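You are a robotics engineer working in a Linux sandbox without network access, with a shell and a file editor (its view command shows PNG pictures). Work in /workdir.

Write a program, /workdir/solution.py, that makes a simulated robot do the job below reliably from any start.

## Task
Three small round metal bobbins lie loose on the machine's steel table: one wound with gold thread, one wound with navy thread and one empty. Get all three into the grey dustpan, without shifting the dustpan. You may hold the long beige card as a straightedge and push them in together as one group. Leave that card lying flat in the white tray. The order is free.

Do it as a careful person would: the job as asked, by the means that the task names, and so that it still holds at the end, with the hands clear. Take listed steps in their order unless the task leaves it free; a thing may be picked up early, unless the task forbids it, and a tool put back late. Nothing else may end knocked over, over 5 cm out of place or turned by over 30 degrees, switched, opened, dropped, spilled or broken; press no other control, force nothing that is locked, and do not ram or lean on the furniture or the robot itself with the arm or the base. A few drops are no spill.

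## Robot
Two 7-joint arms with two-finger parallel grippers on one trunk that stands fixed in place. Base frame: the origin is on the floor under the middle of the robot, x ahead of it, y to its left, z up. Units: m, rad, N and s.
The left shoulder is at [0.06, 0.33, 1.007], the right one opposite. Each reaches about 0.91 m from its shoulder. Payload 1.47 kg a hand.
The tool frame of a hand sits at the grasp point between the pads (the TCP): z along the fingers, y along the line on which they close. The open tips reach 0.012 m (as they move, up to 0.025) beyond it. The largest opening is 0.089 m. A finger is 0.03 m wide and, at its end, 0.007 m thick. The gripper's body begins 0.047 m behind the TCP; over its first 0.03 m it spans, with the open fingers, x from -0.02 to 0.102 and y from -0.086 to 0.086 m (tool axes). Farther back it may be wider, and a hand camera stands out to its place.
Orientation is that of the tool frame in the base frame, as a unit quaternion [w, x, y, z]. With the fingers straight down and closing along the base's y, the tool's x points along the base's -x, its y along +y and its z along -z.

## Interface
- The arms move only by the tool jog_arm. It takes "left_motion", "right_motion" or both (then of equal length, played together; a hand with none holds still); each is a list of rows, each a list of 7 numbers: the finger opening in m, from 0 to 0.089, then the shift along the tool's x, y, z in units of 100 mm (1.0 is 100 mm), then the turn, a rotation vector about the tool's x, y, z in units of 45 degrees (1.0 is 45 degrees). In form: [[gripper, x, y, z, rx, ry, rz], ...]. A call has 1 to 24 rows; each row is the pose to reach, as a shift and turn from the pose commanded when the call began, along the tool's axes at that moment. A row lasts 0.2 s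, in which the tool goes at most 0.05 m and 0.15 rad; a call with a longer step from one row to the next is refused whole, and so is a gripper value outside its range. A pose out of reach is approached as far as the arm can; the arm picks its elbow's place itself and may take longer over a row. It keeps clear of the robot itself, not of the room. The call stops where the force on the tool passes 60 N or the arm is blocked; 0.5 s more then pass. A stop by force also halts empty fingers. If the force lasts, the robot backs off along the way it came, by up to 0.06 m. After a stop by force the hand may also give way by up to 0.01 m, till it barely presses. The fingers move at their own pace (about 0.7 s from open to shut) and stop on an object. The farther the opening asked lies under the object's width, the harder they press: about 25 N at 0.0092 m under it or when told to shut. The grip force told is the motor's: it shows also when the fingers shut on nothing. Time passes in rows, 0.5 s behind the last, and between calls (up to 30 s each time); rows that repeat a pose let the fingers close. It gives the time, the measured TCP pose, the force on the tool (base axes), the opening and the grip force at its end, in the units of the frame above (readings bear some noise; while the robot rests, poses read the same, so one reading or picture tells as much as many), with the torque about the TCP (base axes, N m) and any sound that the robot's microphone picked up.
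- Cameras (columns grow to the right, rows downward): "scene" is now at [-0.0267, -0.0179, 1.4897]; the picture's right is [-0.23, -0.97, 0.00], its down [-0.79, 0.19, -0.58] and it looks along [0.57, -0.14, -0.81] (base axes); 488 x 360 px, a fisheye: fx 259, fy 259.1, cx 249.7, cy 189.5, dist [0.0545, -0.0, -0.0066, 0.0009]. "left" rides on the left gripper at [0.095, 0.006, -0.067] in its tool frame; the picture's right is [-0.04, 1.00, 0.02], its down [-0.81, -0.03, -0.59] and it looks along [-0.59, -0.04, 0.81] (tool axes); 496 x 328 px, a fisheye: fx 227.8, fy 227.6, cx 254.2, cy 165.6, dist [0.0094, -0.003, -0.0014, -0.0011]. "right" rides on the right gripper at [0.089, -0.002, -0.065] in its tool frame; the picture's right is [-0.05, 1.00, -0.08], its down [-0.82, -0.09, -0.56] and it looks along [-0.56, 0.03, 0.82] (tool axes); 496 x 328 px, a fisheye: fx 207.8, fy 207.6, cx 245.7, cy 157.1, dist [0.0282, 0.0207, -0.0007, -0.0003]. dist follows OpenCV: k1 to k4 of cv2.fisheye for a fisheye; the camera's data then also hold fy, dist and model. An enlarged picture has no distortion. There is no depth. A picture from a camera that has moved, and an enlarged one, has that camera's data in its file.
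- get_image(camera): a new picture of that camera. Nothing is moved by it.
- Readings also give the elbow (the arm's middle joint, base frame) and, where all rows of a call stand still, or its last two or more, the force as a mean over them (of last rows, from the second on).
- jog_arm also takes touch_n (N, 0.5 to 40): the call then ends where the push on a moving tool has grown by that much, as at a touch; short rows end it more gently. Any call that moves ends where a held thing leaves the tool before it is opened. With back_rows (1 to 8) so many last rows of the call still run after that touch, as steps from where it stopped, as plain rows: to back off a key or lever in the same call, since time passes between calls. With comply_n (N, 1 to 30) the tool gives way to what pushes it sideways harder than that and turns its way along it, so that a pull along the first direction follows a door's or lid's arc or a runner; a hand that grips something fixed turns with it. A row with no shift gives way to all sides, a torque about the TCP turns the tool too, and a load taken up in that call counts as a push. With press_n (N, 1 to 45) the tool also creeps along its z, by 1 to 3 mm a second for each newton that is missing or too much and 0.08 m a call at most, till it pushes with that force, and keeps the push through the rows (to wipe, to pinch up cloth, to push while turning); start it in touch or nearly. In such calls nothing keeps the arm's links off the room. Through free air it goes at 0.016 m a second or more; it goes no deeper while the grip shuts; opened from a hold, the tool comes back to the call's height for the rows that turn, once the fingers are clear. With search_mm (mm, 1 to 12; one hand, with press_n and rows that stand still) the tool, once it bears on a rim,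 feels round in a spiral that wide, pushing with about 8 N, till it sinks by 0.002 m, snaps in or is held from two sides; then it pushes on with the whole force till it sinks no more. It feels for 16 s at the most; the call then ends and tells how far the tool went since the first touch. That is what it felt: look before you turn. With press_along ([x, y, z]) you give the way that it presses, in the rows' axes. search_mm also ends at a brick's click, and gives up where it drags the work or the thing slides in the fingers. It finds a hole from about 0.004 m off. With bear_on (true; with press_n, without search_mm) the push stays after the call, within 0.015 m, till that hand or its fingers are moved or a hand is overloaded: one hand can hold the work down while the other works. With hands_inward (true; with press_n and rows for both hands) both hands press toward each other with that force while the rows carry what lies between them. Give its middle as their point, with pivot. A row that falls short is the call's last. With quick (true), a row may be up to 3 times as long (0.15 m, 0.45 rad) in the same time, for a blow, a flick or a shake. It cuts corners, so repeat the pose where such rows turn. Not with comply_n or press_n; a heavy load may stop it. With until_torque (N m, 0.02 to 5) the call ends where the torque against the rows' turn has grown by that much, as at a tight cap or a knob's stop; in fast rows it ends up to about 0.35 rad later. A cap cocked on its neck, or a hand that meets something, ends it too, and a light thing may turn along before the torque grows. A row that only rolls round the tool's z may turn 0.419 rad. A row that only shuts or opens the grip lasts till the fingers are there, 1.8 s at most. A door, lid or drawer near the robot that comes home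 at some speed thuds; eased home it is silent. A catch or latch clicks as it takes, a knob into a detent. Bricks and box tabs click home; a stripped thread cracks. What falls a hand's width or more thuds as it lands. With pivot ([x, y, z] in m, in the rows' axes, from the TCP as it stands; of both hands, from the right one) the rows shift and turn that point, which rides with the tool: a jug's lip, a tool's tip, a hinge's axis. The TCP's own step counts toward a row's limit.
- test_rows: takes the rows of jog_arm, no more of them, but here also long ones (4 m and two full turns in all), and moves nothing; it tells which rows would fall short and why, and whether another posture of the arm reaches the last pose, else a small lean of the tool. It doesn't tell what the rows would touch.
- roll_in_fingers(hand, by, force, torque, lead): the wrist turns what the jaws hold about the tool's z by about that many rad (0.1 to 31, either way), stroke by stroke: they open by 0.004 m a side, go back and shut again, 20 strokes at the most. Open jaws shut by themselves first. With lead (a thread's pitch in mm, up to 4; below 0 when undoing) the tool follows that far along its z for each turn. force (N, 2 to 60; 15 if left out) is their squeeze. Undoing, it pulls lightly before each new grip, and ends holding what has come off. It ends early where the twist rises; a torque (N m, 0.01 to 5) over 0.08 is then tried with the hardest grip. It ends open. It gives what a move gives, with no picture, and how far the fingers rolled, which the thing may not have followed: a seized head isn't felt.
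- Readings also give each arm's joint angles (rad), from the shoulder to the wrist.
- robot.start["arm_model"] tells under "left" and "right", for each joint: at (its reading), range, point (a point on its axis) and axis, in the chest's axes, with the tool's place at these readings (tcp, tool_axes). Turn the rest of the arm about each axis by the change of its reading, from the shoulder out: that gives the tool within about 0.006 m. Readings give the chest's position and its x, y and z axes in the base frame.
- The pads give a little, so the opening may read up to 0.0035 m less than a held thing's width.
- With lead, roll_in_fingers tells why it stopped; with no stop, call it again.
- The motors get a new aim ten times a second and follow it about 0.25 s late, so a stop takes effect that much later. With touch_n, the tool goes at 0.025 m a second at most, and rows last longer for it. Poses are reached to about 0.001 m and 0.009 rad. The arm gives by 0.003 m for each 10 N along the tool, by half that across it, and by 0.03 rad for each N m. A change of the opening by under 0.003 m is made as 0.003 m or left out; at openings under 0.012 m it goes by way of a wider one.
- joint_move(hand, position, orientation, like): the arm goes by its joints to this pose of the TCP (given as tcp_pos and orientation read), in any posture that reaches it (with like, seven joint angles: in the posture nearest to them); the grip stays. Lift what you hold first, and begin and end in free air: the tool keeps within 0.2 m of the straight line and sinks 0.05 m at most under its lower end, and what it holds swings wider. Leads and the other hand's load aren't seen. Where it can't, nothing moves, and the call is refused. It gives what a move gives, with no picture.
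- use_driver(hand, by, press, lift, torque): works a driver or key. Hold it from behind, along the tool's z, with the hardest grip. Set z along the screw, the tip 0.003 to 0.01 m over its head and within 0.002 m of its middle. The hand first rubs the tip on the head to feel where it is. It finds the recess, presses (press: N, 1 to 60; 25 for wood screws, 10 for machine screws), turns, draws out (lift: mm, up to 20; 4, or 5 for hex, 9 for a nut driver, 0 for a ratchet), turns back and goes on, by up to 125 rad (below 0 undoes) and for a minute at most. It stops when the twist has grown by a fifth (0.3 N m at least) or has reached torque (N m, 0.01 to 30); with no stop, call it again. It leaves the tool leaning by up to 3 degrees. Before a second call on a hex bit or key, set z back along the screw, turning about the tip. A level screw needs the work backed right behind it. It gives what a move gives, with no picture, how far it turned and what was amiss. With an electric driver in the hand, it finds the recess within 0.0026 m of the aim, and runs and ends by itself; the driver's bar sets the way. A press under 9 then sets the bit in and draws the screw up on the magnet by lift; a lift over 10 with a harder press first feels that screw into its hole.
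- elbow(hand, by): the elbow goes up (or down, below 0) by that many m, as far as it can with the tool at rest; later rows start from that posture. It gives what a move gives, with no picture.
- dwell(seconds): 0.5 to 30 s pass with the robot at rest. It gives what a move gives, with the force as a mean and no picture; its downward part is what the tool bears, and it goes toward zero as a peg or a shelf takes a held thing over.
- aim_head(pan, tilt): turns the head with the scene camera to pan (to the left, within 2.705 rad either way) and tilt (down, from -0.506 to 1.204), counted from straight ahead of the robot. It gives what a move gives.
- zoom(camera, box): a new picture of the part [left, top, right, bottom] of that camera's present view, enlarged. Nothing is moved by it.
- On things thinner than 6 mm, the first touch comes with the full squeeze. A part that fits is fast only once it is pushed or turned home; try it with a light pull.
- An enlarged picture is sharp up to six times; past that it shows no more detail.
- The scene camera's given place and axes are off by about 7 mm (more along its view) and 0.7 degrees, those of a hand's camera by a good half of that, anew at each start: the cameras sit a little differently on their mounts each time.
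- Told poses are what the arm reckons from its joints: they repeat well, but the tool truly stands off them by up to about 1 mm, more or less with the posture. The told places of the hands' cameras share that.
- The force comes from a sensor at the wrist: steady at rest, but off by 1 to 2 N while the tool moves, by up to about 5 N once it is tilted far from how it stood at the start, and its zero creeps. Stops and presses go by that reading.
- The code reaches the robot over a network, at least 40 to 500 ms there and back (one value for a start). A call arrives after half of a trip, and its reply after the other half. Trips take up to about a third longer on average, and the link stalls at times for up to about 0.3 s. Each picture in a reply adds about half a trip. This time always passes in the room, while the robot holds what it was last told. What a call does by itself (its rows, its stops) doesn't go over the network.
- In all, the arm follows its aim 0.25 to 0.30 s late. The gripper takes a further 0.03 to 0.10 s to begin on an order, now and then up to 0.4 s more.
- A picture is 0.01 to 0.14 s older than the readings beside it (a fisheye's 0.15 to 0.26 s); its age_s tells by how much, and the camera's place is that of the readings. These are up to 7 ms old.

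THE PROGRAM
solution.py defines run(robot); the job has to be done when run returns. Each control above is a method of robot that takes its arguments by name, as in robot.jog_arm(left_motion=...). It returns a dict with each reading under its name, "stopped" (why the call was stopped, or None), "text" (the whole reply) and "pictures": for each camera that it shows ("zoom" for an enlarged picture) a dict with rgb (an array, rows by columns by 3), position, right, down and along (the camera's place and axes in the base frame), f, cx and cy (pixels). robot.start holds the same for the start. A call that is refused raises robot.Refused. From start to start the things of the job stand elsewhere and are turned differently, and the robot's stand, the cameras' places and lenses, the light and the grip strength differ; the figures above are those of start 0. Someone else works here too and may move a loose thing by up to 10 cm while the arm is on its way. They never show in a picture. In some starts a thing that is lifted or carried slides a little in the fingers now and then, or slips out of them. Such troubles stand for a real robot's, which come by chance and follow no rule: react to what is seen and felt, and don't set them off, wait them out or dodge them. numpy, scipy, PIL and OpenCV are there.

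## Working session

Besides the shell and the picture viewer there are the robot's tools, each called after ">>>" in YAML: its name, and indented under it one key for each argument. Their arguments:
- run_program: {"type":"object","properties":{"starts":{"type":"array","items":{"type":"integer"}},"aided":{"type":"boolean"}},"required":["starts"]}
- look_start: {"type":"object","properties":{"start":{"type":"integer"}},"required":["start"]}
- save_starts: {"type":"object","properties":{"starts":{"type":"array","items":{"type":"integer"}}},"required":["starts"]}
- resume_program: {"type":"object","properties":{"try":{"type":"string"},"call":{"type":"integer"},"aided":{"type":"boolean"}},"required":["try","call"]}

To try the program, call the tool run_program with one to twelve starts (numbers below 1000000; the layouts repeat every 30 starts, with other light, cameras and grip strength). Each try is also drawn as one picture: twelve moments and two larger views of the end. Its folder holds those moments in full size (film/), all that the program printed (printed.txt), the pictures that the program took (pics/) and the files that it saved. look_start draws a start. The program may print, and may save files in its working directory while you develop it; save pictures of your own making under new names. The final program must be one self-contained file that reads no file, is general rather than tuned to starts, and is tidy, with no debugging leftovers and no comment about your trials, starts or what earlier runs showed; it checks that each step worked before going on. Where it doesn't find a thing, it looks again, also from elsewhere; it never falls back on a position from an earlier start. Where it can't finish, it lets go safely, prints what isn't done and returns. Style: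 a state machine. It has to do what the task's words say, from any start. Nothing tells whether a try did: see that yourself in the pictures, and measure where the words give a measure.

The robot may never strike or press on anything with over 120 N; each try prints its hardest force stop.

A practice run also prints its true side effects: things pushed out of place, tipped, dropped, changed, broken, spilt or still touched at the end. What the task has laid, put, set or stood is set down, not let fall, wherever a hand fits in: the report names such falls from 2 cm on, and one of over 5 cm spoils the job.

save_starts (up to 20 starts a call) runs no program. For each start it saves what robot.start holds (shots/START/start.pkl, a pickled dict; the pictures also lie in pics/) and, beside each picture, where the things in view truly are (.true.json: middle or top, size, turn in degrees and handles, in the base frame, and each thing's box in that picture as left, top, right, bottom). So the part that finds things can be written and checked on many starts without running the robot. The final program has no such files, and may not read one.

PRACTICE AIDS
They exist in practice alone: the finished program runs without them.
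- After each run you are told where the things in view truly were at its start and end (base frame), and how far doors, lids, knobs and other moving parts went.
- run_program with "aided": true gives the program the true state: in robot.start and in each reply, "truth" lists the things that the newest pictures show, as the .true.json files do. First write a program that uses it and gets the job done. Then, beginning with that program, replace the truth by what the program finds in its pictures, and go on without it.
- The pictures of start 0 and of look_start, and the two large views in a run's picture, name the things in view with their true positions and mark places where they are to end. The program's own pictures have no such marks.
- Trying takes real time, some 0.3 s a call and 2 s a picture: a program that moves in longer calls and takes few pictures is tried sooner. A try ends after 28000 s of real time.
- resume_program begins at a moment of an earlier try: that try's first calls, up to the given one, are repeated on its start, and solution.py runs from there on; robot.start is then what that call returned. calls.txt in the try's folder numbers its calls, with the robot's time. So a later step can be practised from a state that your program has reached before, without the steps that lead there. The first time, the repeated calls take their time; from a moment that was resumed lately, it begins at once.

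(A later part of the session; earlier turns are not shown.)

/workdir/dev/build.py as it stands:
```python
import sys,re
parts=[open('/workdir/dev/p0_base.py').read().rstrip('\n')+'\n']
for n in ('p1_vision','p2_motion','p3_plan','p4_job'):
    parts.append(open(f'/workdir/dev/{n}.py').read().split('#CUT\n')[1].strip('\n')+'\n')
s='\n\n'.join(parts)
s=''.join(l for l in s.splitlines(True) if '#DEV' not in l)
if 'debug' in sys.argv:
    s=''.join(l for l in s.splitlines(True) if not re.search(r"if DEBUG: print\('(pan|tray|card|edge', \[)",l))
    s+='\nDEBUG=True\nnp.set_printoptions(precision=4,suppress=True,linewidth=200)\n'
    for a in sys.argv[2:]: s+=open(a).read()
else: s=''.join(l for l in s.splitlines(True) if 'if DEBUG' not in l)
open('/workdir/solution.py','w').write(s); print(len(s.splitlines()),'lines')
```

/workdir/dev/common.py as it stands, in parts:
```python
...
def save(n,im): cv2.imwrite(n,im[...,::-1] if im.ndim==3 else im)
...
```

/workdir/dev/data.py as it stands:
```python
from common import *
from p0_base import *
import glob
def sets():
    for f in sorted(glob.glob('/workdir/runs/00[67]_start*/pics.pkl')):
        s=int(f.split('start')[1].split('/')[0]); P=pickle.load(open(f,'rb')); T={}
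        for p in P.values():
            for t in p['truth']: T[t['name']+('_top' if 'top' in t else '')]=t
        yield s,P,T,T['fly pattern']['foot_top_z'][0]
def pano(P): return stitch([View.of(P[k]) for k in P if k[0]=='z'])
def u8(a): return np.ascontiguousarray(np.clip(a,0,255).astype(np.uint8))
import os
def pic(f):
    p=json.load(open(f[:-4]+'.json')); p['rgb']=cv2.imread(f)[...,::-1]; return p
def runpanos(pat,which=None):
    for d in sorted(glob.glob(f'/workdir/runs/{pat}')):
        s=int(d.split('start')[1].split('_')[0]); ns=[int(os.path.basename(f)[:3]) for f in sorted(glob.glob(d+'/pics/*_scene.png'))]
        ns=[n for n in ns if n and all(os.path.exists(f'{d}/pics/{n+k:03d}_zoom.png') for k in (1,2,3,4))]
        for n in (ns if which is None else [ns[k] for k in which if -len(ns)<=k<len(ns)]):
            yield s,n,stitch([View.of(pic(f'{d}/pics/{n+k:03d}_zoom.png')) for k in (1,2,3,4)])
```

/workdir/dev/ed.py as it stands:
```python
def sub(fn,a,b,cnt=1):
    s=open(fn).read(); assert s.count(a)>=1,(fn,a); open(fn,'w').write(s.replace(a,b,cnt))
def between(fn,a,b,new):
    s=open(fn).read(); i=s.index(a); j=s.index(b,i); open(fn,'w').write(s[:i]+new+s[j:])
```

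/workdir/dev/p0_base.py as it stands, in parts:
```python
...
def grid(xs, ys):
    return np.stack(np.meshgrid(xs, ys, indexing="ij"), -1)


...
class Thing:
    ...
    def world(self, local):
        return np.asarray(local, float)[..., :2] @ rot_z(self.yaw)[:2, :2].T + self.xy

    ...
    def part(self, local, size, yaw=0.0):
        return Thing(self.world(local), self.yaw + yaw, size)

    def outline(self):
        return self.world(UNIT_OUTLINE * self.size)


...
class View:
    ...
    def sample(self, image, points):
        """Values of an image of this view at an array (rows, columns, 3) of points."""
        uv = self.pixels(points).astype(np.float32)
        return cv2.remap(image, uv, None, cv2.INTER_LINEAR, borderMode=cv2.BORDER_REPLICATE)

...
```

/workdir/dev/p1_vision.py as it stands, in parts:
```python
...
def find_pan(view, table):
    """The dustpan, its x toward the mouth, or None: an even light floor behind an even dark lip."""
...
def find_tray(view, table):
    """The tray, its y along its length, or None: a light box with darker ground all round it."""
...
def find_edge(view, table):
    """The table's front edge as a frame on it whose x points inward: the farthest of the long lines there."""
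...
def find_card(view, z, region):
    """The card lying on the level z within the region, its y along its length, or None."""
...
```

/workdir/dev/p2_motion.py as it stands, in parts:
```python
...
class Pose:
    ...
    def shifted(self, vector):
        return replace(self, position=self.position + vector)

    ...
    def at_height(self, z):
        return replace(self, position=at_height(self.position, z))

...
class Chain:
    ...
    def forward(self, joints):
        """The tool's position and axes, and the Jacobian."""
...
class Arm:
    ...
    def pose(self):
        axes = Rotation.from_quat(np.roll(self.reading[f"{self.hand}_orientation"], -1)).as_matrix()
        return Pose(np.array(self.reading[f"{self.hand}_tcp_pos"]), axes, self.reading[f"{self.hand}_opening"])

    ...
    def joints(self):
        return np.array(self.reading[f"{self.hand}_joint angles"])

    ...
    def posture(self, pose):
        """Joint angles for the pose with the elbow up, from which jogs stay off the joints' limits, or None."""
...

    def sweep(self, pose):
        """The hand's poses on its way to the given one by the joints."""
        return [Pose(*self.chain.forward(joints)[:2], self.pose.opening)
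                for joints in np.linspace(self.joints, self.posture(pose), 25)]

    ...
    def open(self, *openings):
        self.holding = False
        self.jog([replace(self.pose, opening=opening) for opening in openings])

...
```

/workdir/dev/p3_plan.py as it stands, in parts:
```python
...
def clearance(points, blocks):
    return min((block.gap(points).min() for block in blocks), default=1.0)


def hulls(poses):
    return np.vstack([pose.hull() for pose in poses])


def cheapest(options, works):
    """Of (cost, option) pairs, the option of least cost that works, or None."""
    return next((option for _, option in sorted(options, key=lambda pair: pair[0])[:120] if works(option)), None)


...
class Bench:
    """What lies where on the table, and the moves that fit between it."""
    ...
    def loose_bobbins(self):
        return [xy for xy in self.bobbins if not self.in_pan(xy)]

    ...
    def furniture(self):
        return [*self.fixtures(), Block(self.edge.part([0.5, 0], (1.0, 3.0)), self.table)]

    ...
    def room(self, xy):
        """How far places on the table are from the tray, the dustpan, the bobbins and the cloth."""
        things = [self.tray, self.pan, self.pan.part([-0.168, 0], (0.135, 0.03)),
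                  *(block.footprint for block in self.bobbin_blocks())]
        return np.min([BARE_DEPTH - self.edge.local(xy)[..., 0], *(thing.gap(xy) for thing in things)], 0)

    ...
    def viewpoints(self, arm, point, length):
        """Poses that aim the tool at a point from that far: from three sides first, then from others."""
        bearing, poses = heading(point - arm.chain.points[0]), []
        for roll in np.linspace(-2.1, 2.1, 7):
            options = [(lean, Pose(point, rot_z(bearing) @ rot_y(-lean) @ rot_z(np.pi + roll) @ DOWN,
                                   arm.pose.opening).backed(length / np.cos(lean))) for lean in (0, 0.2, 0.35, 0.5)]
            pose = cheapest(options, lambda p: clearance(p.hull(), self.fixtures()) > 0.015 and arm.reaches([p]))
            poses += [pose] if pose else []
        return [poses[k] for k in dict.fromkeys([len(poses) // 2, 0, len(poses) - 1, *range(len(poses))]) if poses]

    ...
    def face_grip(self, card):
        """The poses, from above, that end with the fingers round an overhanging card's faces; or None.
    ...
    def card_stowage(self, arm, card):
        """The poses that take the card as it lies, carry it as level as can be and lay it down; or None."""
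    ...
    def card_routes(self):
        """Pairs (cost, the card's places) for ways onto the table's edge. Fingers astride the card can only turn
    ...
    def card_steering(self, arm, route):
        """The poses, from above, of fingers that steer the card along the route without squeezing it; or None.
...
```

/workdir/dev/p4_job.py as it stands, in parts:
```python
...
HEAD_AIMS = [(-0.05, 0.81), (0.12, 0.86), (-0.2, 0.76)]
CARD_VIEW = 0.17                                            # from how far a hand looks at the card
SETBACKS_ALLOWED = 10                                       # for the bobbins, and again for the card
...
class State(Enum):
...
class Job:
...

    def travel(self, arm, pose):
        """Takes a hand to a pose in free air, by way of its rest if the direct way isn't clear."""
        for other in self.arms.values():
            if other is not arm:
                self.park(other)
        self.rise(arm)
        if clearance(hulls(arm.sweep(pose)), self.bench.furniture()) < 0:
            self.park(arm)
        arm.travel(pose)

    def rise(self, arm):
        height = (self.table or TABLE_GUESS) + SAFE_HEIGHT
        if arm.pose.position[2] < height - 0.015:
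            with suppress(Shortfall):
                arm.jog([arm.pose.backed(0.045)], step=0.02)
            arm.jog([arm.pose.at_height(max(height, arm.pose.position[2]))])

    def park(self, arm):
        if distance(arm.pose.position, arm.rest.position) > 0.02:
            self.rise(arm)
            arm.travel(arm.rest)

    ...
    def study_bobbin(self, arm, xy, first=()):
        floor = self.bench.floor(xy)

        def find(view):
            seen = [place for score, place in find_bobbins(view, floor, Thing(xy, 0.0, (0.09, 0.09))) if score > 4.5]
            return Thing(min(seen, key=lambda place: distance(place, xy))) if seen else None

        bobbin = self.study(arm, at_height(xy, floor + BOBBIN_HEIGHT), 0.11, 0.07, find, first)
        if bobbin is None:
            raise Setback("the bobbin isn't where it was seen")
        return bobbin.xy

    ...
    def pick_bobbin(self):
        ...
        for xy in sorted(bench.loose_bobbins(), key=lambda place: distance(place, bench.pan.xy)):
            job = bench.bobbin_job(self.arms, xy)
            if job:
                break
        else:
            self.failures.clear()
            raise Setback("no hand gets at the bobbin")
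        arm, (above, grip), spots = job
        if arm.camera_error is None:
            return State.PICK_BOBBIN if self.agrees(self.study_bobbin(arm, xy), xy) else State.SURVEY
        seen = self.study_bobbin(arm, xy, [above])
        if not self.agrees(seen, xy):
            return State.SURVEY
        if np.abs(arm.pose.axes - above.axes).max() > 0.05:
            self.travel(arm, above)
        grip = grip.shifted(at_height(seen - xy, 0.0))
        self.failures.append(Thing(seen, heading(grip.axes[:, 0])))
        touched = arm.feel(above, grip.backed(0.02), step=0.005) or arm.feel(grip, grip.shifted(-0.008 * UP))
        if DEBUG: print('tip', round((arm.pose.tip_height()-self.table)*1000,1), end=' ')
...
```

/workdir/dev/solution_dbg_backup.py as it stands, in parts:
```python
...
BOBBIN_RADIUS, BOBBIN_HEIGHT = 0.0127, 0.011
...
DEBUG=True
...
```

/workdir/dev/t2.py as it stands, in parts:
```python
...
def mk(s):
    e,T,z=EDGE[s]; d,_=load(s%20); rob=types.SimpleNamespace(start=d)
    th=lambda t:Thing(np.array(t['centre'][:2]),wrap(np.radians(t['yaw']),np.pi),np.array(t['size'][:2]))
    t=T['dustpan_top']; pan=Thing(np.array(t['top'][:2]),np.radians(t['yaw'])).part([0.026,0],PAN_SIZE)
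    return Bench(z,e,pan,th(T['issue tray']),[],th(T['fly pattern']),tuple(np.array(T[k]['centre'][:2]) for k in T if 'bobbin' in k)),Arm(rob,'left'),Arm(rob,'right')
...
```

```bash
cd /workdir/dev && python3 - <<'E'
from ed import *
f='p4_job.py'
between(f,'    def travel','    def rise','''    def travel(self, arm, pose):
        """Takes a hand to a pose in free air, with the other one out of the way."""
        for other in self.arms.values():
            if other is not arm:
                self.park(other)
        self.swing(arm, pose)

    def swing(self, arm, pose):
        """Moves by the joints, with halts nearer the robot where the direct way isn't clear."""
        self.rise(arm)
        near, far = (end.shifted([-0.09, 0, 0.03]) for end in (arm.pose, pose))
        ways = [way for way in ([pose], [far, pose], [near, pose], [near, far, pose], [arm.rest, pose])
                if all(arm.posture(halt) is not None for halt in way)]
        blocks = self.bench.furniture() if self.bench else []
        way = max(ways, key=lambda halts: min(clearance(hulls(arm.sweep(halts)), blocks).round(3), 0.02))
        if DEBUG and (len(way) > 1 or clearance(hulls(arm.sweep(way)), blocks) < 0.015): print('way', len(way), round(clearance(hulls(arm.sweep(way)), blocks),3), end=' ')
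        for halt in way:
            arm.travel(halt)

''')
sub(f,'clearance(hulls(arm.sweep(halts)), blocks).round(3)','round(clearance(hulls(arm.sweep(halts)), blocks), 3)')
sub(f,'''            self.rise(arm)
            arm.travel(arm.rest)''','''            self.swing(arm, arm.rest)''')
sub(f,'''        if arm.camera_error is None:
            return State.PICK_BOBBIN''','''        if arm.camera_error is None:
            xy = max(bench.loose_bobbins(), key=lambda b: len(bench.viewpoints(arm, at_height(b, self.table), BOBBIN_VIEW)))
            return State.PICK_BOBBIN''')
sub(f,'floor + BOBBIN_HEIGHT), 0.11, 0.07','floor + BOBBIN_HEIGHT), BOBBIN_VIEW, 0.07')
sub(f,'CARD_VIEW = 0.17                                            # from how far a hand looks at the card','BOBBIN_VIEW, CARD_VIEW = 0.11, 0.17                         # from how far a hand looks at them')
between('p2_motion.py','    def sweep','    def travel','''    def sweep(self, poses):
        """The hand's poses on its way through the given ones by the joints."""
        postures = [self.joints, *map(self.posture, poses)]
        return [Pose(*self.chain.forward(joints)[:2], self.pose.opening)
                for a, b in zip(postures, postures[1:]) for joints in np.linspace(a, b, 25)]

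''')
sub('p3_plan.py','(0, 0.2, 0.35, 0.5)]','(0, 0.2, 0.35, 0.5, 0.65)]')
sub('build.py',"    for a in sys.argv[2:]","""    s+='''
import builtins
def print(*a,**k):
    with open('log.txt','a') as f: builtins.print(*a,**k,file=f)
    if 'end' not in k and not str(a[:1]).startswith("('calib"): builtins.print(*a,**k)
'''
    for a in sys.argv[2:]""")
E
python3 build.py debug
```

```text
1400 lines
```

>>> run_program:
  starts: [63,65,88,45,52,55]

```text
start 63: the program ran to its end; ended at 309 s after 160 calls; force stops 0; side effects: none; picture: runs/018_start63/film.png
truly, at the start (base frame, m): full gold bobbin middle [0.618, 0.006, 0.935], turned 165.0 degrees; dustpan top [0.544, -0.338, 0.934], turned 81.0 degrees; empty bobbin middle [0.641, -0.097, 0.935], turned -90.0 degrees; full navy bobbin middle [0.536, -0.161, 0.935], turned 105.0 degrees; fly pattern middle [0.469, -0.066, 0.931], turned -1.0 degrees; issue tray top [0.587, 0.176, 0.933], turned 5.0 degrees; dustpan middle [0.538, -0.375, 0.961], turned 81.0 degrees; issue tray middle [0.587, 0.176, 0.949], turned 5.0 degrees
truly, at the end (base frame, m): full gold bobbin middle [0.572, -0.37, 0.938], turned 164.0 degrees; dustpan top [0.547, -0.34, 0.934], turned 80.0 degrees; full navy bobbin middle [0.531, -0.314, 0.939], turned 64.0 degrees; fly pattern middle [0.632, 0.18, 0.934], turned -173.0 degrees; issue tray top [0.587, 0.176, 0.933], turned 5.0 degrees
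truly, parts that move: second pocket setter folder slides from 0 (shut) to 100 (open) mm: -0 at the start, -0 to -0 on the way, -0 at the end; second pocket setter start button slides from 0 (shut) to 5 (open) mm: -0 at the start, -0 to -0 on the way, -0 at the end
Done: the three bobbins are in the dustpan and the card lies flat in the tray.

start 65: the program ran to its end; ended at 372 s after 170 calls; force stops 0; side effects: none; picture: runs/018_start65/film.png
truly, at the start (base frame, m): full gold bobbin middle [0.57, -0.008, 0.924], turned -35.0 degrees; dustpan top [0.62, -0.195, 0.923], turned 98.0 degrees; empty bobbin middle [0.665, 0.047, 0.924], turned -95.0 degrees; full navy bobbin middle [0.674, 0.126, 0.924], turned -2.0 degrees; fly pattern middle [0.522, 0.195, 0.92], turned 99.0 degrees; issue tray top [0.538, 0.414, 0.921], turned 7.0 degrees; issue tray middle [0.538, 0.414, 0.937], turned 7.0 degrees
truly, at the end (base frame, m): full gold bobbin middle [0.673, -0.195, 0.927], turned -80.0 degrees; dustpan top [0.62, -0.195, 0.923], turned 98.0 degrees; empty bobbin middle [0.563, -0.208, 0.927], turned -95.0 degrees; full navy bobbin middle [0.616, -0.199, 0.927], turned -45.0 degrees; fly pattern middle [0.543, 0.397, 0.923], turned 12.0 degrees; issue tray top [0.538, 0.414, 0.921], turned 7.0 degrees; issue tray middle [0.538, 0.414, 0.937], turned 7.0 degrees
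truly, parts that move: second pocket setter folder slides from 0 (shut) to 100 (open) mm: -0 at the start, -0 to -0 on the way, -0 at the end; second pocket setter start button slides from 0 (shut) to 5 (open) mm: -0 at the start, -0 to -0 on the way, -0 at the end
LAY_CARD: stopped in row 23 (left hand): the held thing left the tool; the commanded pose is now the measured one
SURVEY: joint_move was refused: it found no way there; nothing moved
Done: the three bobbins are in the dustpan and the card lies flat in the tray.

start 88: the program ran to its end; ended at 284 s after 160 calls; force stops 0; side effects: none; picture: runs/018_start88/film.png
truly, at the start (base frame, m): full gold bobbin middle [0.561, -0.061, 0.921], turned 122.0 degrees; dustpan top [0.535, -0.427, 0.92], turned 91.0 degrees; empty bobbin middle [0.655, -0.24, 0.921], turned -31.0 degrees; full navy bobbin middle [0.522, -0.199, 0.921], turned 74.0 degrees; fly pattern middle [0.566, -0.152, 0.917], turned -92.0 degrees; issue tray top [0.527, 0.217, 0.919], turned -8.0 degrees; dustpan middle [0.536, -0.465, 0.947], turned 91.0 degrees; issue tray middle [0.527, 0.217, 0.935], turned -8.0 degrees
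truly, at the end (base frame, m): full gold bobbin middle [0.543, -0.442, 0.924], turned 122.0 degrees; dustpan top [0.537, -0.436, 0.92], turned 91.0 degrees; empty bobbin middle [0.595, -0.443, 0.924], turned -75.0 degrees; full navy bobbin middle [0.484, -0.444, 0.924], turned 66.0 degrees; fly pattern middle [0.567, 0.212, 0.92], turned -7.0 degrees; issue tray top [0.527, 0.217, 0.919], turned -8.0 degrees; dustpan middle [0.538, -0.474, 0.947], turned 91.0 degrees
truly, parts that move: second pocket setter folder slides from 0 (shut) to 100 (open) mm: -0 at the start, -0 to -0 on the way, -0 at the end; second pocket setter start button slides from 0 (shut) to 5 (open) mm: -0 at the start, -0 to -0 on the way, -0 at the end; second pocket setter emergency stop slides from 0 (shut) to 13 (open) mm: 0 at the start, 0 to 0 on the way, 0 at the end; second pocket setter cupboard door turns from 0 (shut) to 100 (open) degrees: 0 at the start, 0 to 0 on the way, 0 at the end
Done: the three bobbins are in the dustpan and the card lies flat in the tray.

start 45: the program ran to its end; ended at 307 s after 159 calls; force stops 0; side effects: none; picture: runs/018_start45/film.png
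truly, at the start (base frame, m): full gold bobbin middle [0.635, -0.092, 0.933], turned 112.0 degrees; dustpan top [0.601, -0.343, 0.933], turned 87.0 degrees; empty bobbin middle [0.663, -0.064, 0.933], turned -20.0 degrees; full navy bobbin middle [0.614, -0.133, 0.933], turned 57.0 degrees; fly pattern middle [0.544, 0.01, 0.929], turned -3.0 degrees; issue tray top [0.606, 0.28, 0.931], turned -3.0 degrees; dustpan middle [0.599, -0.381, 0.959], turned 87.0 degrees
truly, at the end (base frame, m): full gold bobbin middle [0.547, -0.345, 0.937], turned 112.0 degrees; dustpan top [0.601, -0.343, 0.933], turned 87.0 degrees; empty bobbin middle [0.603, -0.346, 0.937], turned -19.0 degrees; fly pattern middle [0.646, 0.276, 0.932], turned -6.0 degrees; issue tray top [0.606, 0.28, 0.931], turned -3.0 degrees
truly, parts that move: second pocket setter folder slides from 0 (shut) to 100 (open) mm: -0 at the start, -0 to -0 on the way, -0 at the end; second pocket setter start button slides from 0 (shut) to 5 (open) mm: -0 at the start, -0 to -0 on the way, -0 at the end; second pocket setter emergency stop slides from 0 (shut) to 13 (open) mm: 0 at the start, 0 to 0 on the way, 0 at the end
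Done: the three bobbins are in the dustpan and the card lies flat in the tray.

start 52: the program ran to its end; ended at 265 s after 141 calls; force stops 0; side effects: none; picture: runs/018_start52/film.png
truly, at the start (base frame, m): full gold bobbin middle [0.637, 0.058, 0.917], turned 105.0 degrees; dustpan top [0.563, -0.274, 0.917], turned 86.0 degrees; empty bobbin middle [0.625, -0.002, 0.917], turned 11.0 degrees; full navy bobbin middle [0.453, 0.002, 0.917], turned 120.0 degrees; fly pattern middle [0.561, 0.031, 0.913], turned 0.0 degrees; issue tray top [0.569, 0.336, 0.915], turned -2.0 degrees; dustpan middle [0.56, -0.312, 0.943], turned 86.0 degrees; issue tray middle [0.569, 0.336, 0.931], turned -2.0 degrees
truly, at the end (base frame, m): full gold bobbin middle [0.568, -0.277, 0.921], turned 65.0 degrees; dustpan top [0.563, -0.274, 0.917], turned 86.0 degrees; full navy bobbin middle [0.508, -0.273, 0.921], turned 119.0 degrees; fly pattern middle [0.607, 0.335, 0.916], turned -5.0 degrees; issue tray top [0.569, 0.336, 0.915], turned -2.0 degrees
truly, parts that move: second pocket setter folder slides from 0 (shut) to 100 (open) mm: -0 at the start, -0 to -0 on the way, -0 at the end; second pocket setter start button slides from 0 (shut) to 5 (open) mm: -0 at the start, -0 to -0 on the way, -0 at the end
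Done: the three bobbins are in the dustpan and the card lies flat in the tray.

start 55: the program ran to its end; ended at 372 s after 178 calls; force stops 0; side effects: none; picture: runs/018_start55/film.png
truly, at the start (base frame, m): full gold bobbin middle [0.702, -0.011, 0.925], turned 130.0 degrees; dustpan top [0.594, -0.262, 0.924], turned 85.0 degrees; empty bobbin middle [0.557, -0.003, 0.925], turned 26.0 degrees; full navy bobbin middle [0.475, -0.051, 0.925], turned -16.0 degrees; fly pattern middle [0.541, 0.138, 0.921], turned 92.0 degrees; issue tray top [0.507, 0.335, 0.922], turned 7.0 degrees; dustpan middle [0.591, -0.299, 0.951], turned 85.0 degrees; issue tray middle [0.507, 0.335, 0.938], turned 7.0 degrees
truly, at the end (base frame, m): full gold bobbin middle [0.591, -0.269, 0.928], turned 92.0 degrees; dustpan top [0.594, -0.262, 0.924], turned 85.0 degrees; empty bobbin middle [0.538, -0.263, 0.928], turned 26.0 degrees; full navy bobbin middle [0.646, -0.271, 0.928], turned -17.0 degrees; fly pattern middle [0.55, 0.354, 0.924], turned 3.0 degrees; issue tray top [0.511, 0.349, 0.922], turned 7.0 degrees; issue tray middle [0.511, 0.349, 0.938], turned 7.0 degrees
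truly, parts that move: second pocket setter folder slides from 0 (shut) to 100 (open) mm: -0 at the start, -0 to -0 on the way, -0 at the end; second pocket setter start button slides from 0 (shut) to 5 (open) mm: -0 at the start, -0 to -0 on the way, -0 at the end; second pocket setter emergency stop slides from 0 (shut) to 13 (open) mm: 0 at the start, 0 to 0 on the way, 0 at the end
Done: the three bobbins are in the dustpan and the card lies flat in the tray.
```

```bash
cd /workdir/runs && for s in 88 63 55 65; do echo == $s; grep -v '^$' 018_start$s/log.txt | cut -c1-200 | grep -v PLACE; done
```

```text
== 88
SURVEY @0.0 (47, 545, -69) (40, 509, -206) (8, 642, -246) (7, 583, -687) 
GAUGE_TABLE @5.8 table 0.9159 (48, 549, -70) (41, 513, -207) (9, 647, -248) (6, 587, -692) 
PICK_BOBBIN @20.3 calib right [560.2 -60.2  -1.9  -0.4  -1. ] [ 0.2 -0.  -0.1  0.2 -0.2 -0.2]
agree [10.5 10.2] 
SURVEY @34.3 (47, 549, -70) (41, 513, -207) (8, 647, -248) (7, 587, -692) 
PICK_BOBBIN @36.9 way 1 0.013 agree [-2.3 -1.9] tip 0.5 width 0.0251 [0.0, 0.1, 0.3] 
SURVEY @58.8 (45, 557, -62) (40, 522, -199) (23, 601, -438) (6, 595, -684) 
PICK_BOBBIN @62.8 agree [-0.8  1.3] tip 0.3 width 0.0257 [0.0, 0.3, 0.4] 
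SURVEY @87.8 (46, 557, -60) (45, 489, -438) (23, 601, -437) (6, 594, -683) 
PICK_BOBBIN @94.6 agree [3.6 0.5] tip 0.2 width 0.0251 [-0.2, 0.4, 0.6] 
SURVEY @121.1 (47, 493, -438) (35, 552, -436) (23, 604, -436) (6, 598, -682) 
MEASURE_CARD @127.9 way 2 0.047 calib left [ 566.5 -150.3    0.7    3.1    0. ] [ 0.7  0.1 -0.4  0.5 -0.3 -0.6]
agree [-3.4 -0.9] above 0.68 at [ 152.6 -145.6] 89.0 [0.0621 0.2049] 
SLIDE_CARD @150.6 edge [   1.4 -139.1] 
SLIDE_CARD @164.1 seen (array([1.3, 2.4]), np.float64(0.3), array([0.0614, 0.2038])) tip 0.1 6 
SURVEY @192.9 (40, 491, -448) (37, 551, -446) (22, 603, -446) (7, 598, -693) 
MEASURE_CARD @198.3 agree [-0.2  1.5] above 0.69 at [  35.  -145.9] -30.3 [0.0646 0.2075] 
SLIDE_CARD @208.6 seen (array([-0.1,  5.9]), np.float64(-0.0), array([0.0637, 0.1977])) tip 1.5 2 
SURVEY @222.5 (39, 491, -447) (36, 551, -444) (21, 603, -445) (6, 598, -692) 
MEASURE_CARD @227.6 agree [ 0.4 -0.6] above 0.69 at [  21.2 -136.9] -30.4 [0.0645 0.207 ] 
TAKE_CARD @237.5 
LAY_CARD @248.8 down [0.1 0.3 0.5] [0.05 0.   0.04] 
SURVEY @266.5 (40, 492, -447) (39, 551, -445) (22, 603, -445) (7, 599, -692) 
CHECK_CARD @272.8 above 0.69 gap -0.0227 Done: the three bobbins are in the dustpan and the card lies flat in the tray.
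== 63
SURVEY @0.0 (42, 557, -169) (35, 642, 5) (32, 667, -102) (5, 587, -610) (5, 378, -252) 
GAUGE_TABLE @6.1 table 0.9306 (43, 546, -166) (34, 630, 5) (32, 654, -101) (5, 371, -247) (5, 576, -599) 
PICK_BOBBIN @21.1 calib right [ 535.7 -161.2   -1.2   -0.2   -0.6] [-0.  -0.2  0.2  0.  -0.1  0.1]
agree [-11.1   5.3] 
SURVEY @36.1 (42, 546, -166) (36, 630, 5) (29, 654, -100) (5, 576, -599) (5, 371, -248) (4, 354, -236) 
PICK_BOBBIN @39.5 agree [0.1 0.1] tip 0.1 width 0.0252 [0.1, -0.2, 0.4] 
SURVEY @68.0 (34, 619, 10) (30, 643, -95) (25, 533, -318) (5, 565, -593) (5, 358, -241) 
PICK_BOBBIN @72.7 way 2 0.017 agree [-2.1 -1.4] tip 0.4 width 0.0255 [0.1, -0.3, 0.0] 
SURVEY @103.6 (32, 616, 9) (26, 531, -319) (18, 637, -340) (5, 563, -595) (5, 357, -243) 
PICK_BOBBIN @109.1 way 2 0.04 agree [ 1.2 -3. ] tip 0.1 width 0.0255 [-0.3, 0.2, 0.0] 
SURVEY @139.0 (27, 575, -379) (23, 532, -322) (17, 638, -343) (5, 564, -597) (4, 343, -236) 
MEASURE_CARD @143.7 calib left [470.8 -66.1   4.1  -1.2   1.5] [-0.2  0.   0.1 -0.1  0.1  0.1]
agree [2.  2.2] above 0.7 at [ 43. -64.] 5.2 [0.0608 0.2011] 
SLIDE_CARD @165.4 edge [   2.1 -124.8] 
SLIDE_CARD @179.9 seen (array([ 0.2, -0.3]), np.float64(-0.1), array([0.0615, 0.2018])) tip 0.8 8 
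SURVEY @210.1 (28, 580, -380) (25, 537, -322) (17, 643, -344) (6, 567, -597) (5, 361, -244) (5, 344, -233) (4, 555, -448) 
MEASURE_CARD @217.9 agree [0.3 1. ] above 0.7 at [  32.7 -130.6] -32.4 [0.0619 0.2024] 
SLIDE_CARD @229.3 seen (array([-0.1,  0.1]), np.float64(0.1), array([0.0613, 0.2017])) tip 0.5 2 
SURVEY @245.0 (29, 580, -379) (27, 537, -321) (16, 643, -343) (6, 567, -596) (5, 362, -243) (4, 344, -232) 
MEASURE_CARD @250.5 agree [0.7 0.8] above 0.71 at [  19.7 -120.4] -33.3 [0.062  0.2028] 
TAKE_CARD @261.0 
LAY_CARD @272.2 down [ 0.2 -0.3 -1.2] [0.   0.02 0.  ] 
SURVEY @290.2 (29, 581, -378) (25, 538, -320) (18, 644, -342) (5, 607, 211) (5, 568, -596) (4, 363, -243) 
CHECK_CARD @295.6 above 0.7 gap -0.0247 Done: the three bobbins are in the dustpan and the card lies flat in the tray.
== 55
SURVEY @0.0 (52, 475, -37) (49, 557, 10) (40, 702, 3) (7, 629, -478) (4, 607, -339) 
GAUGE_TABLE @6.4 table 0.9205 (52, 475, -37) (48, 557, 10) (40, 701, 3) (9, 628, -478) (4, 606, -339) 
PICK_BOBBIN @26.9 calib right [475.  -51.7  -0.9   0.3  -0.5] [ 0.1  0.1 -0.2  0.1  0.  -0.2]
agree [ -0.1 -13.8] 
SURVEY @42.4 (53, 475, -37) (49, 557, 10) (42, 701, 3) (9, 628, -478) (4, 606, -339) 
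PICK_BOBBIN @46.0 agree [-0.4  0.3] tip 0.2 width 0.0251 [-0.1, 0.0, 0.0] 
SURVEY @77.7 (49, 556, -3) (41, 701, -10) (35, 649, -270) (8, 628, -491) (4, 606, -353) 
PICK_BOBBIN @86.0 agree [-0.  -0.3] tip 0.2 width 0.0251 [-0.1, -0.1, 0.0] 
SURVEY @115.7 (44, 540, -263) (41, 701, -10) (35, 649, -270) (9, 628, -492) (5, 606, -353) 
PICK_BOBBIN @123.0 agree [ 0.  -1.1] tip 0.1 width 0.0255 [0.0, -0.1, 0.0] 
SURVEY @151.7 (48, 593, -269) (45, 540, -264) (35, 649, -271) (9, 628, -493) (4, 606, -354) 
MEASURE_CARD @157.0 calib left [541.1 138.7  -1.3   2.9  -0.5] [ 0.3  0.1 -0.2  0.2 -0.1 -0.3]
agree [-2.3  1.5] above 0.64 at [126.1 123.9] 85.2 [0.064  0.1782] 
SLIDE_CARD @181.4 edge [ 3.2 53.4] 
SLIDE_CARD @196.2 seen (array([0.1, 2.8]), np.float64(0.0), array([0.0644, 0.1777])) tip -0.1 8 
SURVEY @224.6 (50, 591, -268) (45, 537, -262) (34, 647, -269) (7, 625, -491) (5, 604, -353) (5, 453, 25) 
CHECK_CARD @231.1 above 0.63 
SEARCH @241.6 (28, 590, -269) (26, 646, -271) (25, 534, -263) (41, 534, -255) (36, 589, -261) (29, 534, -262) (25, 589, -268) (18, 646, -270) (5, 553, -500) (59, 647, -275) (54, 590, -273) (48, 535, -
MEASURE_CARD @259.9 agree [-11.2  14.1] 
SURVEY @268.2 (49, 587, -267) (47, 534, -262) (37, 643, -269) (8, 622, -492) (5, 450, 25) (5, 600, -352) (4, 480, 47) 
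MEASURE_CARD @272.2 agree [-0.4  1.6] above 0.62 at [37.9 54.3] 29.8 [0.0656 0.179 ] 
SLIDE_CARD @285.4 seen (array([-0.4, -4.2]), np.float64(-0.0), array([0.0646, 0.177 ])) tip 0.3 2 
SURVEY @302.1 (49, 591, -266) (45, 537, -261) (38, 646, -268) (7, 625, -491) (5, 435, 13) (5, 465, 34) (4, 603, -351) 
MEASURE_CARD @308.1 agree [-0.2 -0.7] above 0.63 at [18.1 44. ] 29.5 [0.0656 0.179 ] 
TAKE_CARD @320.9 
LAY_CARD @331.8 down [-0.8 -0.1 -0.6] [-0.05  0.05 -0.02] 
SURVEY @351.4 (49, 591, -267) (47, 537, -262) (38, 646, -269) (7, 625, -492) (4, 603, -352) 
CHECK_CARD @357.5 above 0.62 gap -0.0262 Done: the three bobbins are in the dustpan and the card lies flat in the tray.
== 65
SURVEY @0.0 (40, 560, -16) (33, 654, 37) (32, 664, 115) (7, 692, -430) (4, 413, -145) 
GAUGE_TABLE @6.7 table 0.9191 (40, 561, -16) (34, 665, 115) (33, 655, 37) (7, 693, -431) 
PICK_BOBBIN @26.2 calib right [570.8  -7.3   3.2   1.1   1.6] [ 0.2 -0.1 -0.   0.3 -0.2 -0.2]
agree [9.5 9.6] 
SURVEY @42.4 (43, 561, -16) (39, 655, 37) (35, 665, 115) (7, 693, -431) 
PICK_BOBBIN @46.8 agree [-0.6 -0.5] tip 0.1 width 0.0256 [0.0, 0.1, -0.3] 
SURVEY @79.3 way 1 0.013 (37, 673, 124) (34, 664, 46) (11, 675, -194) (6, 702, -422) 
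PICK_BOBBIN @87.4 agree [0.4 0.9] tip 0.2 width 0.0256 [-0.5, 0.2, -0.7] 
SURVEY @120.9 (45, 566, -206) (39, 674, 125) (10, 676, -194) (7, 703, -421) 
PICK_BOBBIN @130.2 agree [-1.4  0.1] tip 0.1 width 0.0253 [-0.1, -0.2, -0.3] 
SURVEY @160.3 (47, 564, -206) (18, 618, -198) (10, 674, -194) (7, 701, -422) (4, 422, -135) (4, 539, 210) 
MEASURE_CARD @166.2 calib left [522.3 195.    3.5   0.2   1.2] [ 0.2  0.2 -0.3  0.1  0.  -0.3]
agree [-0.6 -0. ] above 0.67 at [ 89.3 186.2] -86.8 [0.0613 0.2029] 
SLIDE_CARD @192.4 edge [  0.4 110.4] 
SLIDE_CARD @208.1 seen (array([ 0.1, -1.1]), np.float64(0.0), array([0.0628, 0.2056])) tip 0.4 8 
SURVEY @237.4 (44, 564, -206) (18, 617, -198) (11, 674, -194) (6, 700, -422) (6, 472, 104) (5, 497, 123) 
MEASURE_CARD @243.5 agree [0.3 0.6] above 0.67 at [ 38.1 133.8] 30.6 [0.0629 0.2035] 
SLIDE_CARD @257.7 seen (array([-0.5,  0.3]), np.float64(-0.2), array([0.0631, 0.2048])) tip 0.8 2 
SURVEY @275.4 (46, 564, -206) (18, 617, -197) (11, 674, -193) (6, 701, -421) (5, 456, 93) (4, 481, 111) 
MEASURE_CARD @281.5 agree [-0.2 -0.3] above 0.67 at [ 21.2 124.1] 31.1 [0.0629 0.2036] 
TAKE_CARD @295.9 
LAY_CARD @308.5 LAY_CARD: stopped in row 23 (left hand): the held thing left the tool; the commanded pose is now the measured one
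LET_GO @315.4 
SURVEY @317.2 SURVEY: joint_move was refused: it found no way there; nothing moved
LET_GO @320.0 
SURVEY @320.0 (46, 564, -206) (17, 617, -197) (11, 674, -193) (6, 701, -422) (5, 556, 352) (4, 422, -135) 
CHECK_CARD @324.7 above 0.62 gap 0.0448 
PUSH_CARD_OFF_RIM @335.6 Thing(xy=array([0.5506, 0.3634]), yaw=np.float64(0.20377937968909654), size=array([0.0631, 0.2054])) 
SURVEY @350.9 (44, 564, -206) (17, 617, -197) (10, 674, -193) (7, 701, -421) (5, 560, 370) (4, 528, 363) 
CHECK_CARD @355.9 above 0.67 gap -0.0252 Done: the three bobbins are in the dustpan and the card lies flat in the tray.
```

```bash
cd /workdir/dev && export OMP_NUM_THREADS=1; cat > t6.py <<'E'
from t2 import *
import p1_vision
pat,z=sys.argv[1],float(sys.argv[2])
ims=[]
for s,n,v in runpanos(pat,eval(sys.argv[3])):
    e=find_edge(v,z); t=find_tray(v,z); p=find_pan(v,z); p1_vision.DEBUG=True; c=find_card(v,z,e.part([0.13,-0.05],(0.4,1.3))); p1_vision.DEBUG=False
    print(n,'tray',t.xy,round(t.yaw,2),t.size,'pan',p.xy,round(p.yaw,2),c and (c.xy,round(c.yaw,2),c.size))
    P=grid(np.arange(0.78,0.33,-0.001),np.arange(0.55,-0.6,-0.001)); im=u8(v.sample(v.rgb,at_height(P,z)))
    def draw(th,col):
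        q=th.outline(); cv2.polylines(im,[np.c_[(0.55-q[:,1])*1000,(0.78-q[:,0])*1000].round().astype(np.int32)],True,col,1)
    draw(t,(255,0,0)); draw(p,(0,255,0))
    if c and len(ims)==0:
        b=Bench(z,e,p,t,[],c); _,L,R=mk(30)
        r=cheapest([(k,r) for k,r in b.card_routes() if b.face_grip(r[-1])],lambda r:b.card_steering(L,r) and b.card_stowage(L,r[-1]))
        for q in r or []: draw(q,(0,0,255)); print('   ',q.xy,round(np.degrees(q.yaw)),b.room(q.outline()).min().round(3))
    ims.append(im)
save(sys.argv[4] if len(sys.argv)>4 else 'a.png',np.vstack(ims[:3]))
E
python3 t6.py 018_start88 0.916 [4] b1.png; python3 t6.py 018_start63 0.9306 [4] b2.png; python3 t6.py 018_start55 0.9205 [4,5,6,7,8] b3.png; python3 -c "
import cv2,numpy as np
cv2.imwrite('a.png',np.vstack([cv2.imread(f'b{k}.png')[:900] for k in (1,2,3)]))"
```

```text
card [0.17 0.94] 94 tray [0.512 0.203] -0.13 [0.217 0.25 ] pan [ 0.529 -0.413] 1.59 (array([ 0.559, -0.159]), np.float64(1.54), array([0.062, 0.202]))
card [0.16 0.95] 97 tray [0.599 0.178] 0.1 [0.228 0.263] pan [ 0.588 -0.357] -1.74 (array([ 0.481, -0.069]), np.float64(-0.01), array([0.063, 0.209]))
    [ 0.481 -0.069] 0 0.002
    [ 0.481 -0.069] 75 0.036
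    [ 0.459 -0.146] 75 0.036
    [ 0.459 -0.146] 144 0.038
    [ 0.448 -0.138] 144 0.053
card [0.11 0.95] 94 tray [0.508 0.349] 0.12 [0.222 0.255] pan [ 0.594 -0.223] 1.49 (array([0.544, 0.152]), np.float64(-1.53), array([0.069, 0.189]))
    [0.544 0.152] -88 -0.003
    [0.544 0.152] -88 -0.003
    [0.546 0.112] -88 0.0
    [0.546 0.112] -144 0.013
    [0.448 0.04 ] -144 0.05
131 tray [0.513 0.363] 0.12 [0.218 0.255] pan [ 0.594 -0.223] 1.49 None
card [0.1  0.95] 155 tray [0.511 0.363] 0.12 [0.217 0.255] pan [ 0.591 -0.223] 1.49 (array([0.464, 0.072]), np.float64(0.64), array([0.068, 0.187]))
card [0.09 0.95] 176 tray [0.511 0.363] 0.12 [0.217 0.255] pan [ 0.591 -0.223] 1.49 (array([0.446, 0.059]), np.float64(0.63), array([0.068, 0.186]))
card [0.16 0.95] 202 tray [0.511 0.363] 0.12 [0.218 0.255] pan [ 0.591 -0.223] 1.49 (array([0.551, 0.369]), np.float64(0.05), array([0.072, 0.192]))
```

View /workdir/dev/a.png

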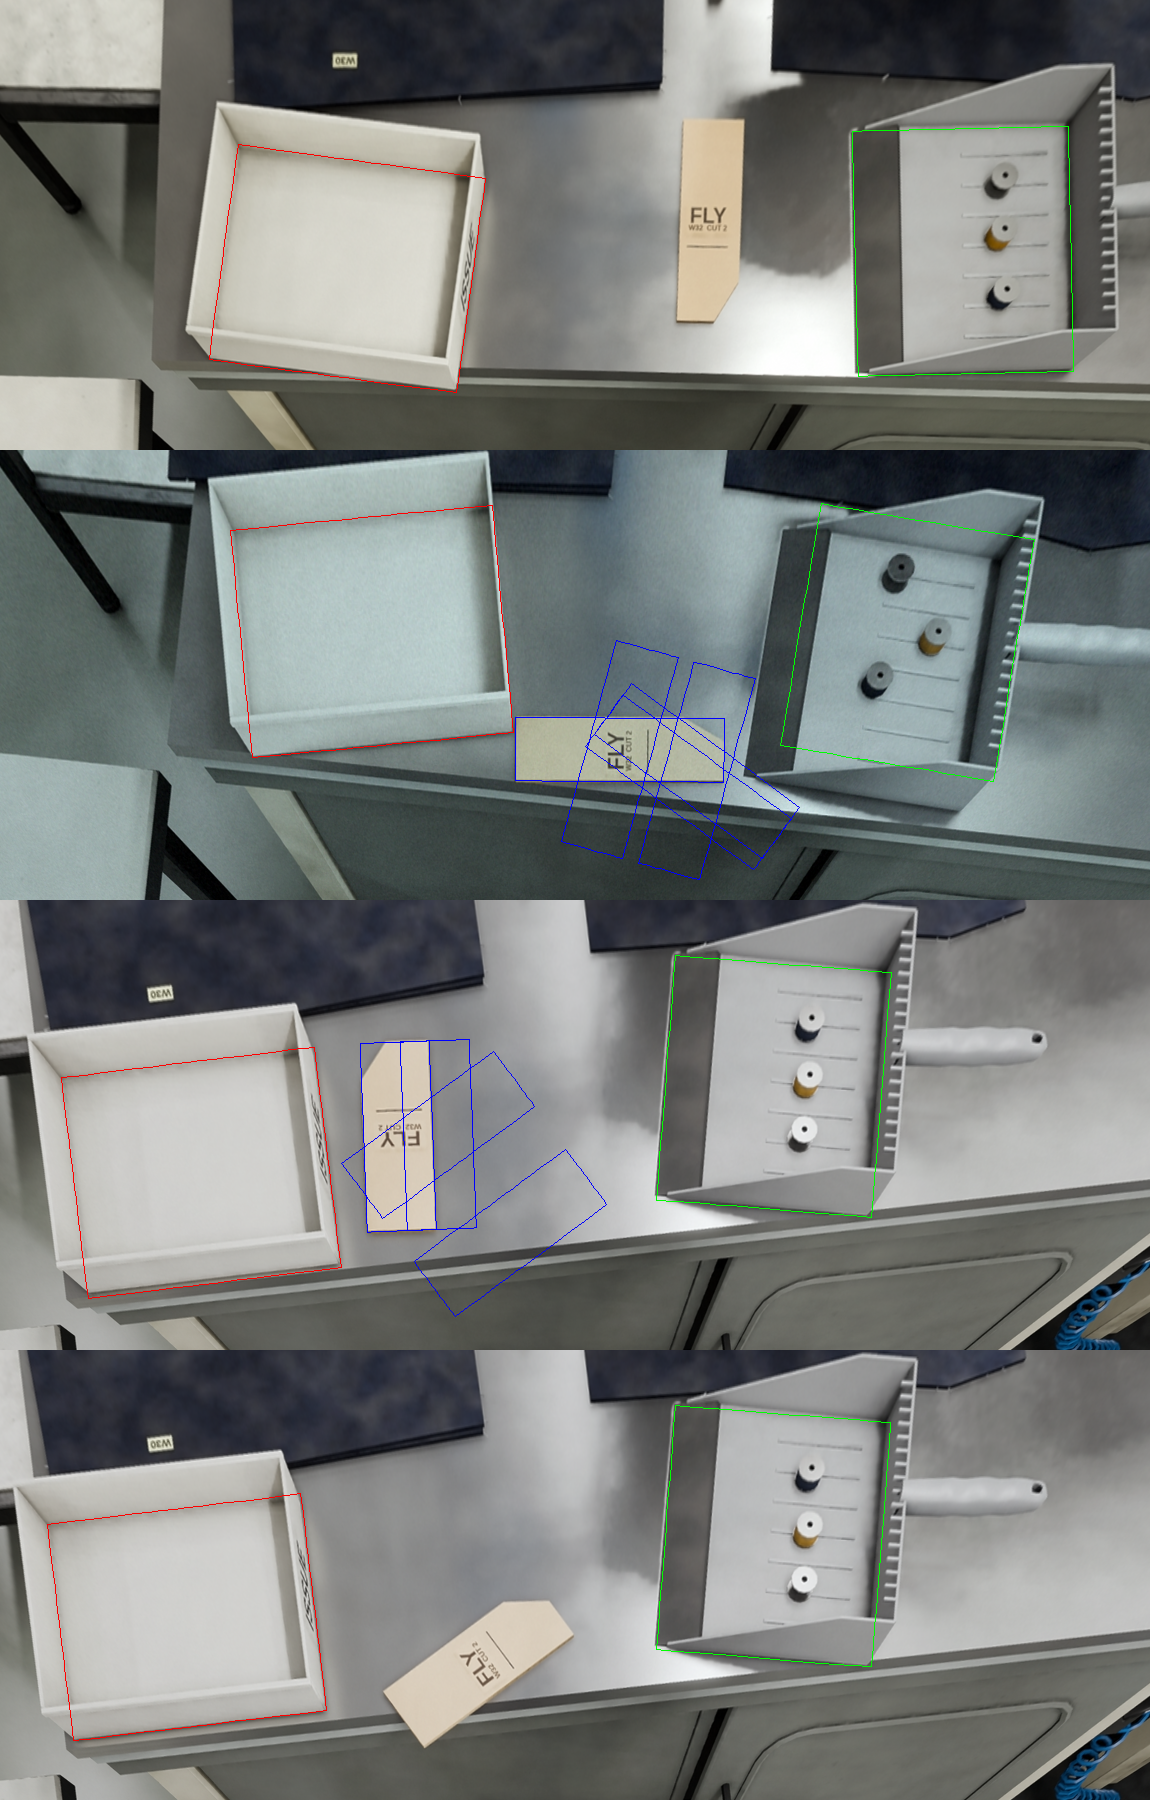

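```bash
cd /workdir/dev && export OMP_NUM_THREADS=1; cat > t7.py <<'E'
from t2 import *
ims=[]
for s,P,T,z in sets():
    if s not in (30,33,34,35,36,46,48,53,57,44): continue
    v=pano(P); p=find_pan(v,z)
    G=p.world(grid(np.arange(-0.26,-0.08,0.0005),np.arange(-0.05,0.05,0.0005))); im=u8(v.sample(v.rgb,at_height(G,z+0.05)))
    for y in (-0.013,0.013): cv2.line(im,(int((y+0.05)*2000),int(0.04*2000)),(int((y+0.05)*2000),int(0.14*2000)),(255,0,0))
    cv2.putText(im,str(s),(0,15),0,0.5,(255,0,0)); ims.append(im); print(T['dustpan']['size'],end='')
save('a.png',np.vstack([np.hstack(ims[:5]),np.hstack(ims[5:])]))
E
python3 t7.py
```

```text
[0.343, 0.245, 0.064][0.343, 0.245, 0.064][0.343, 0.245, 0.064][0.343, 0.245, 0.064][0.343, 0.245, 0.064][0.343, 0.245, 0.064][0.343, 0.245, 0.064][0.343, 0.245, 0.064][0.343, 0.245, 0.064][0.343, 0.245, 0.064]
```

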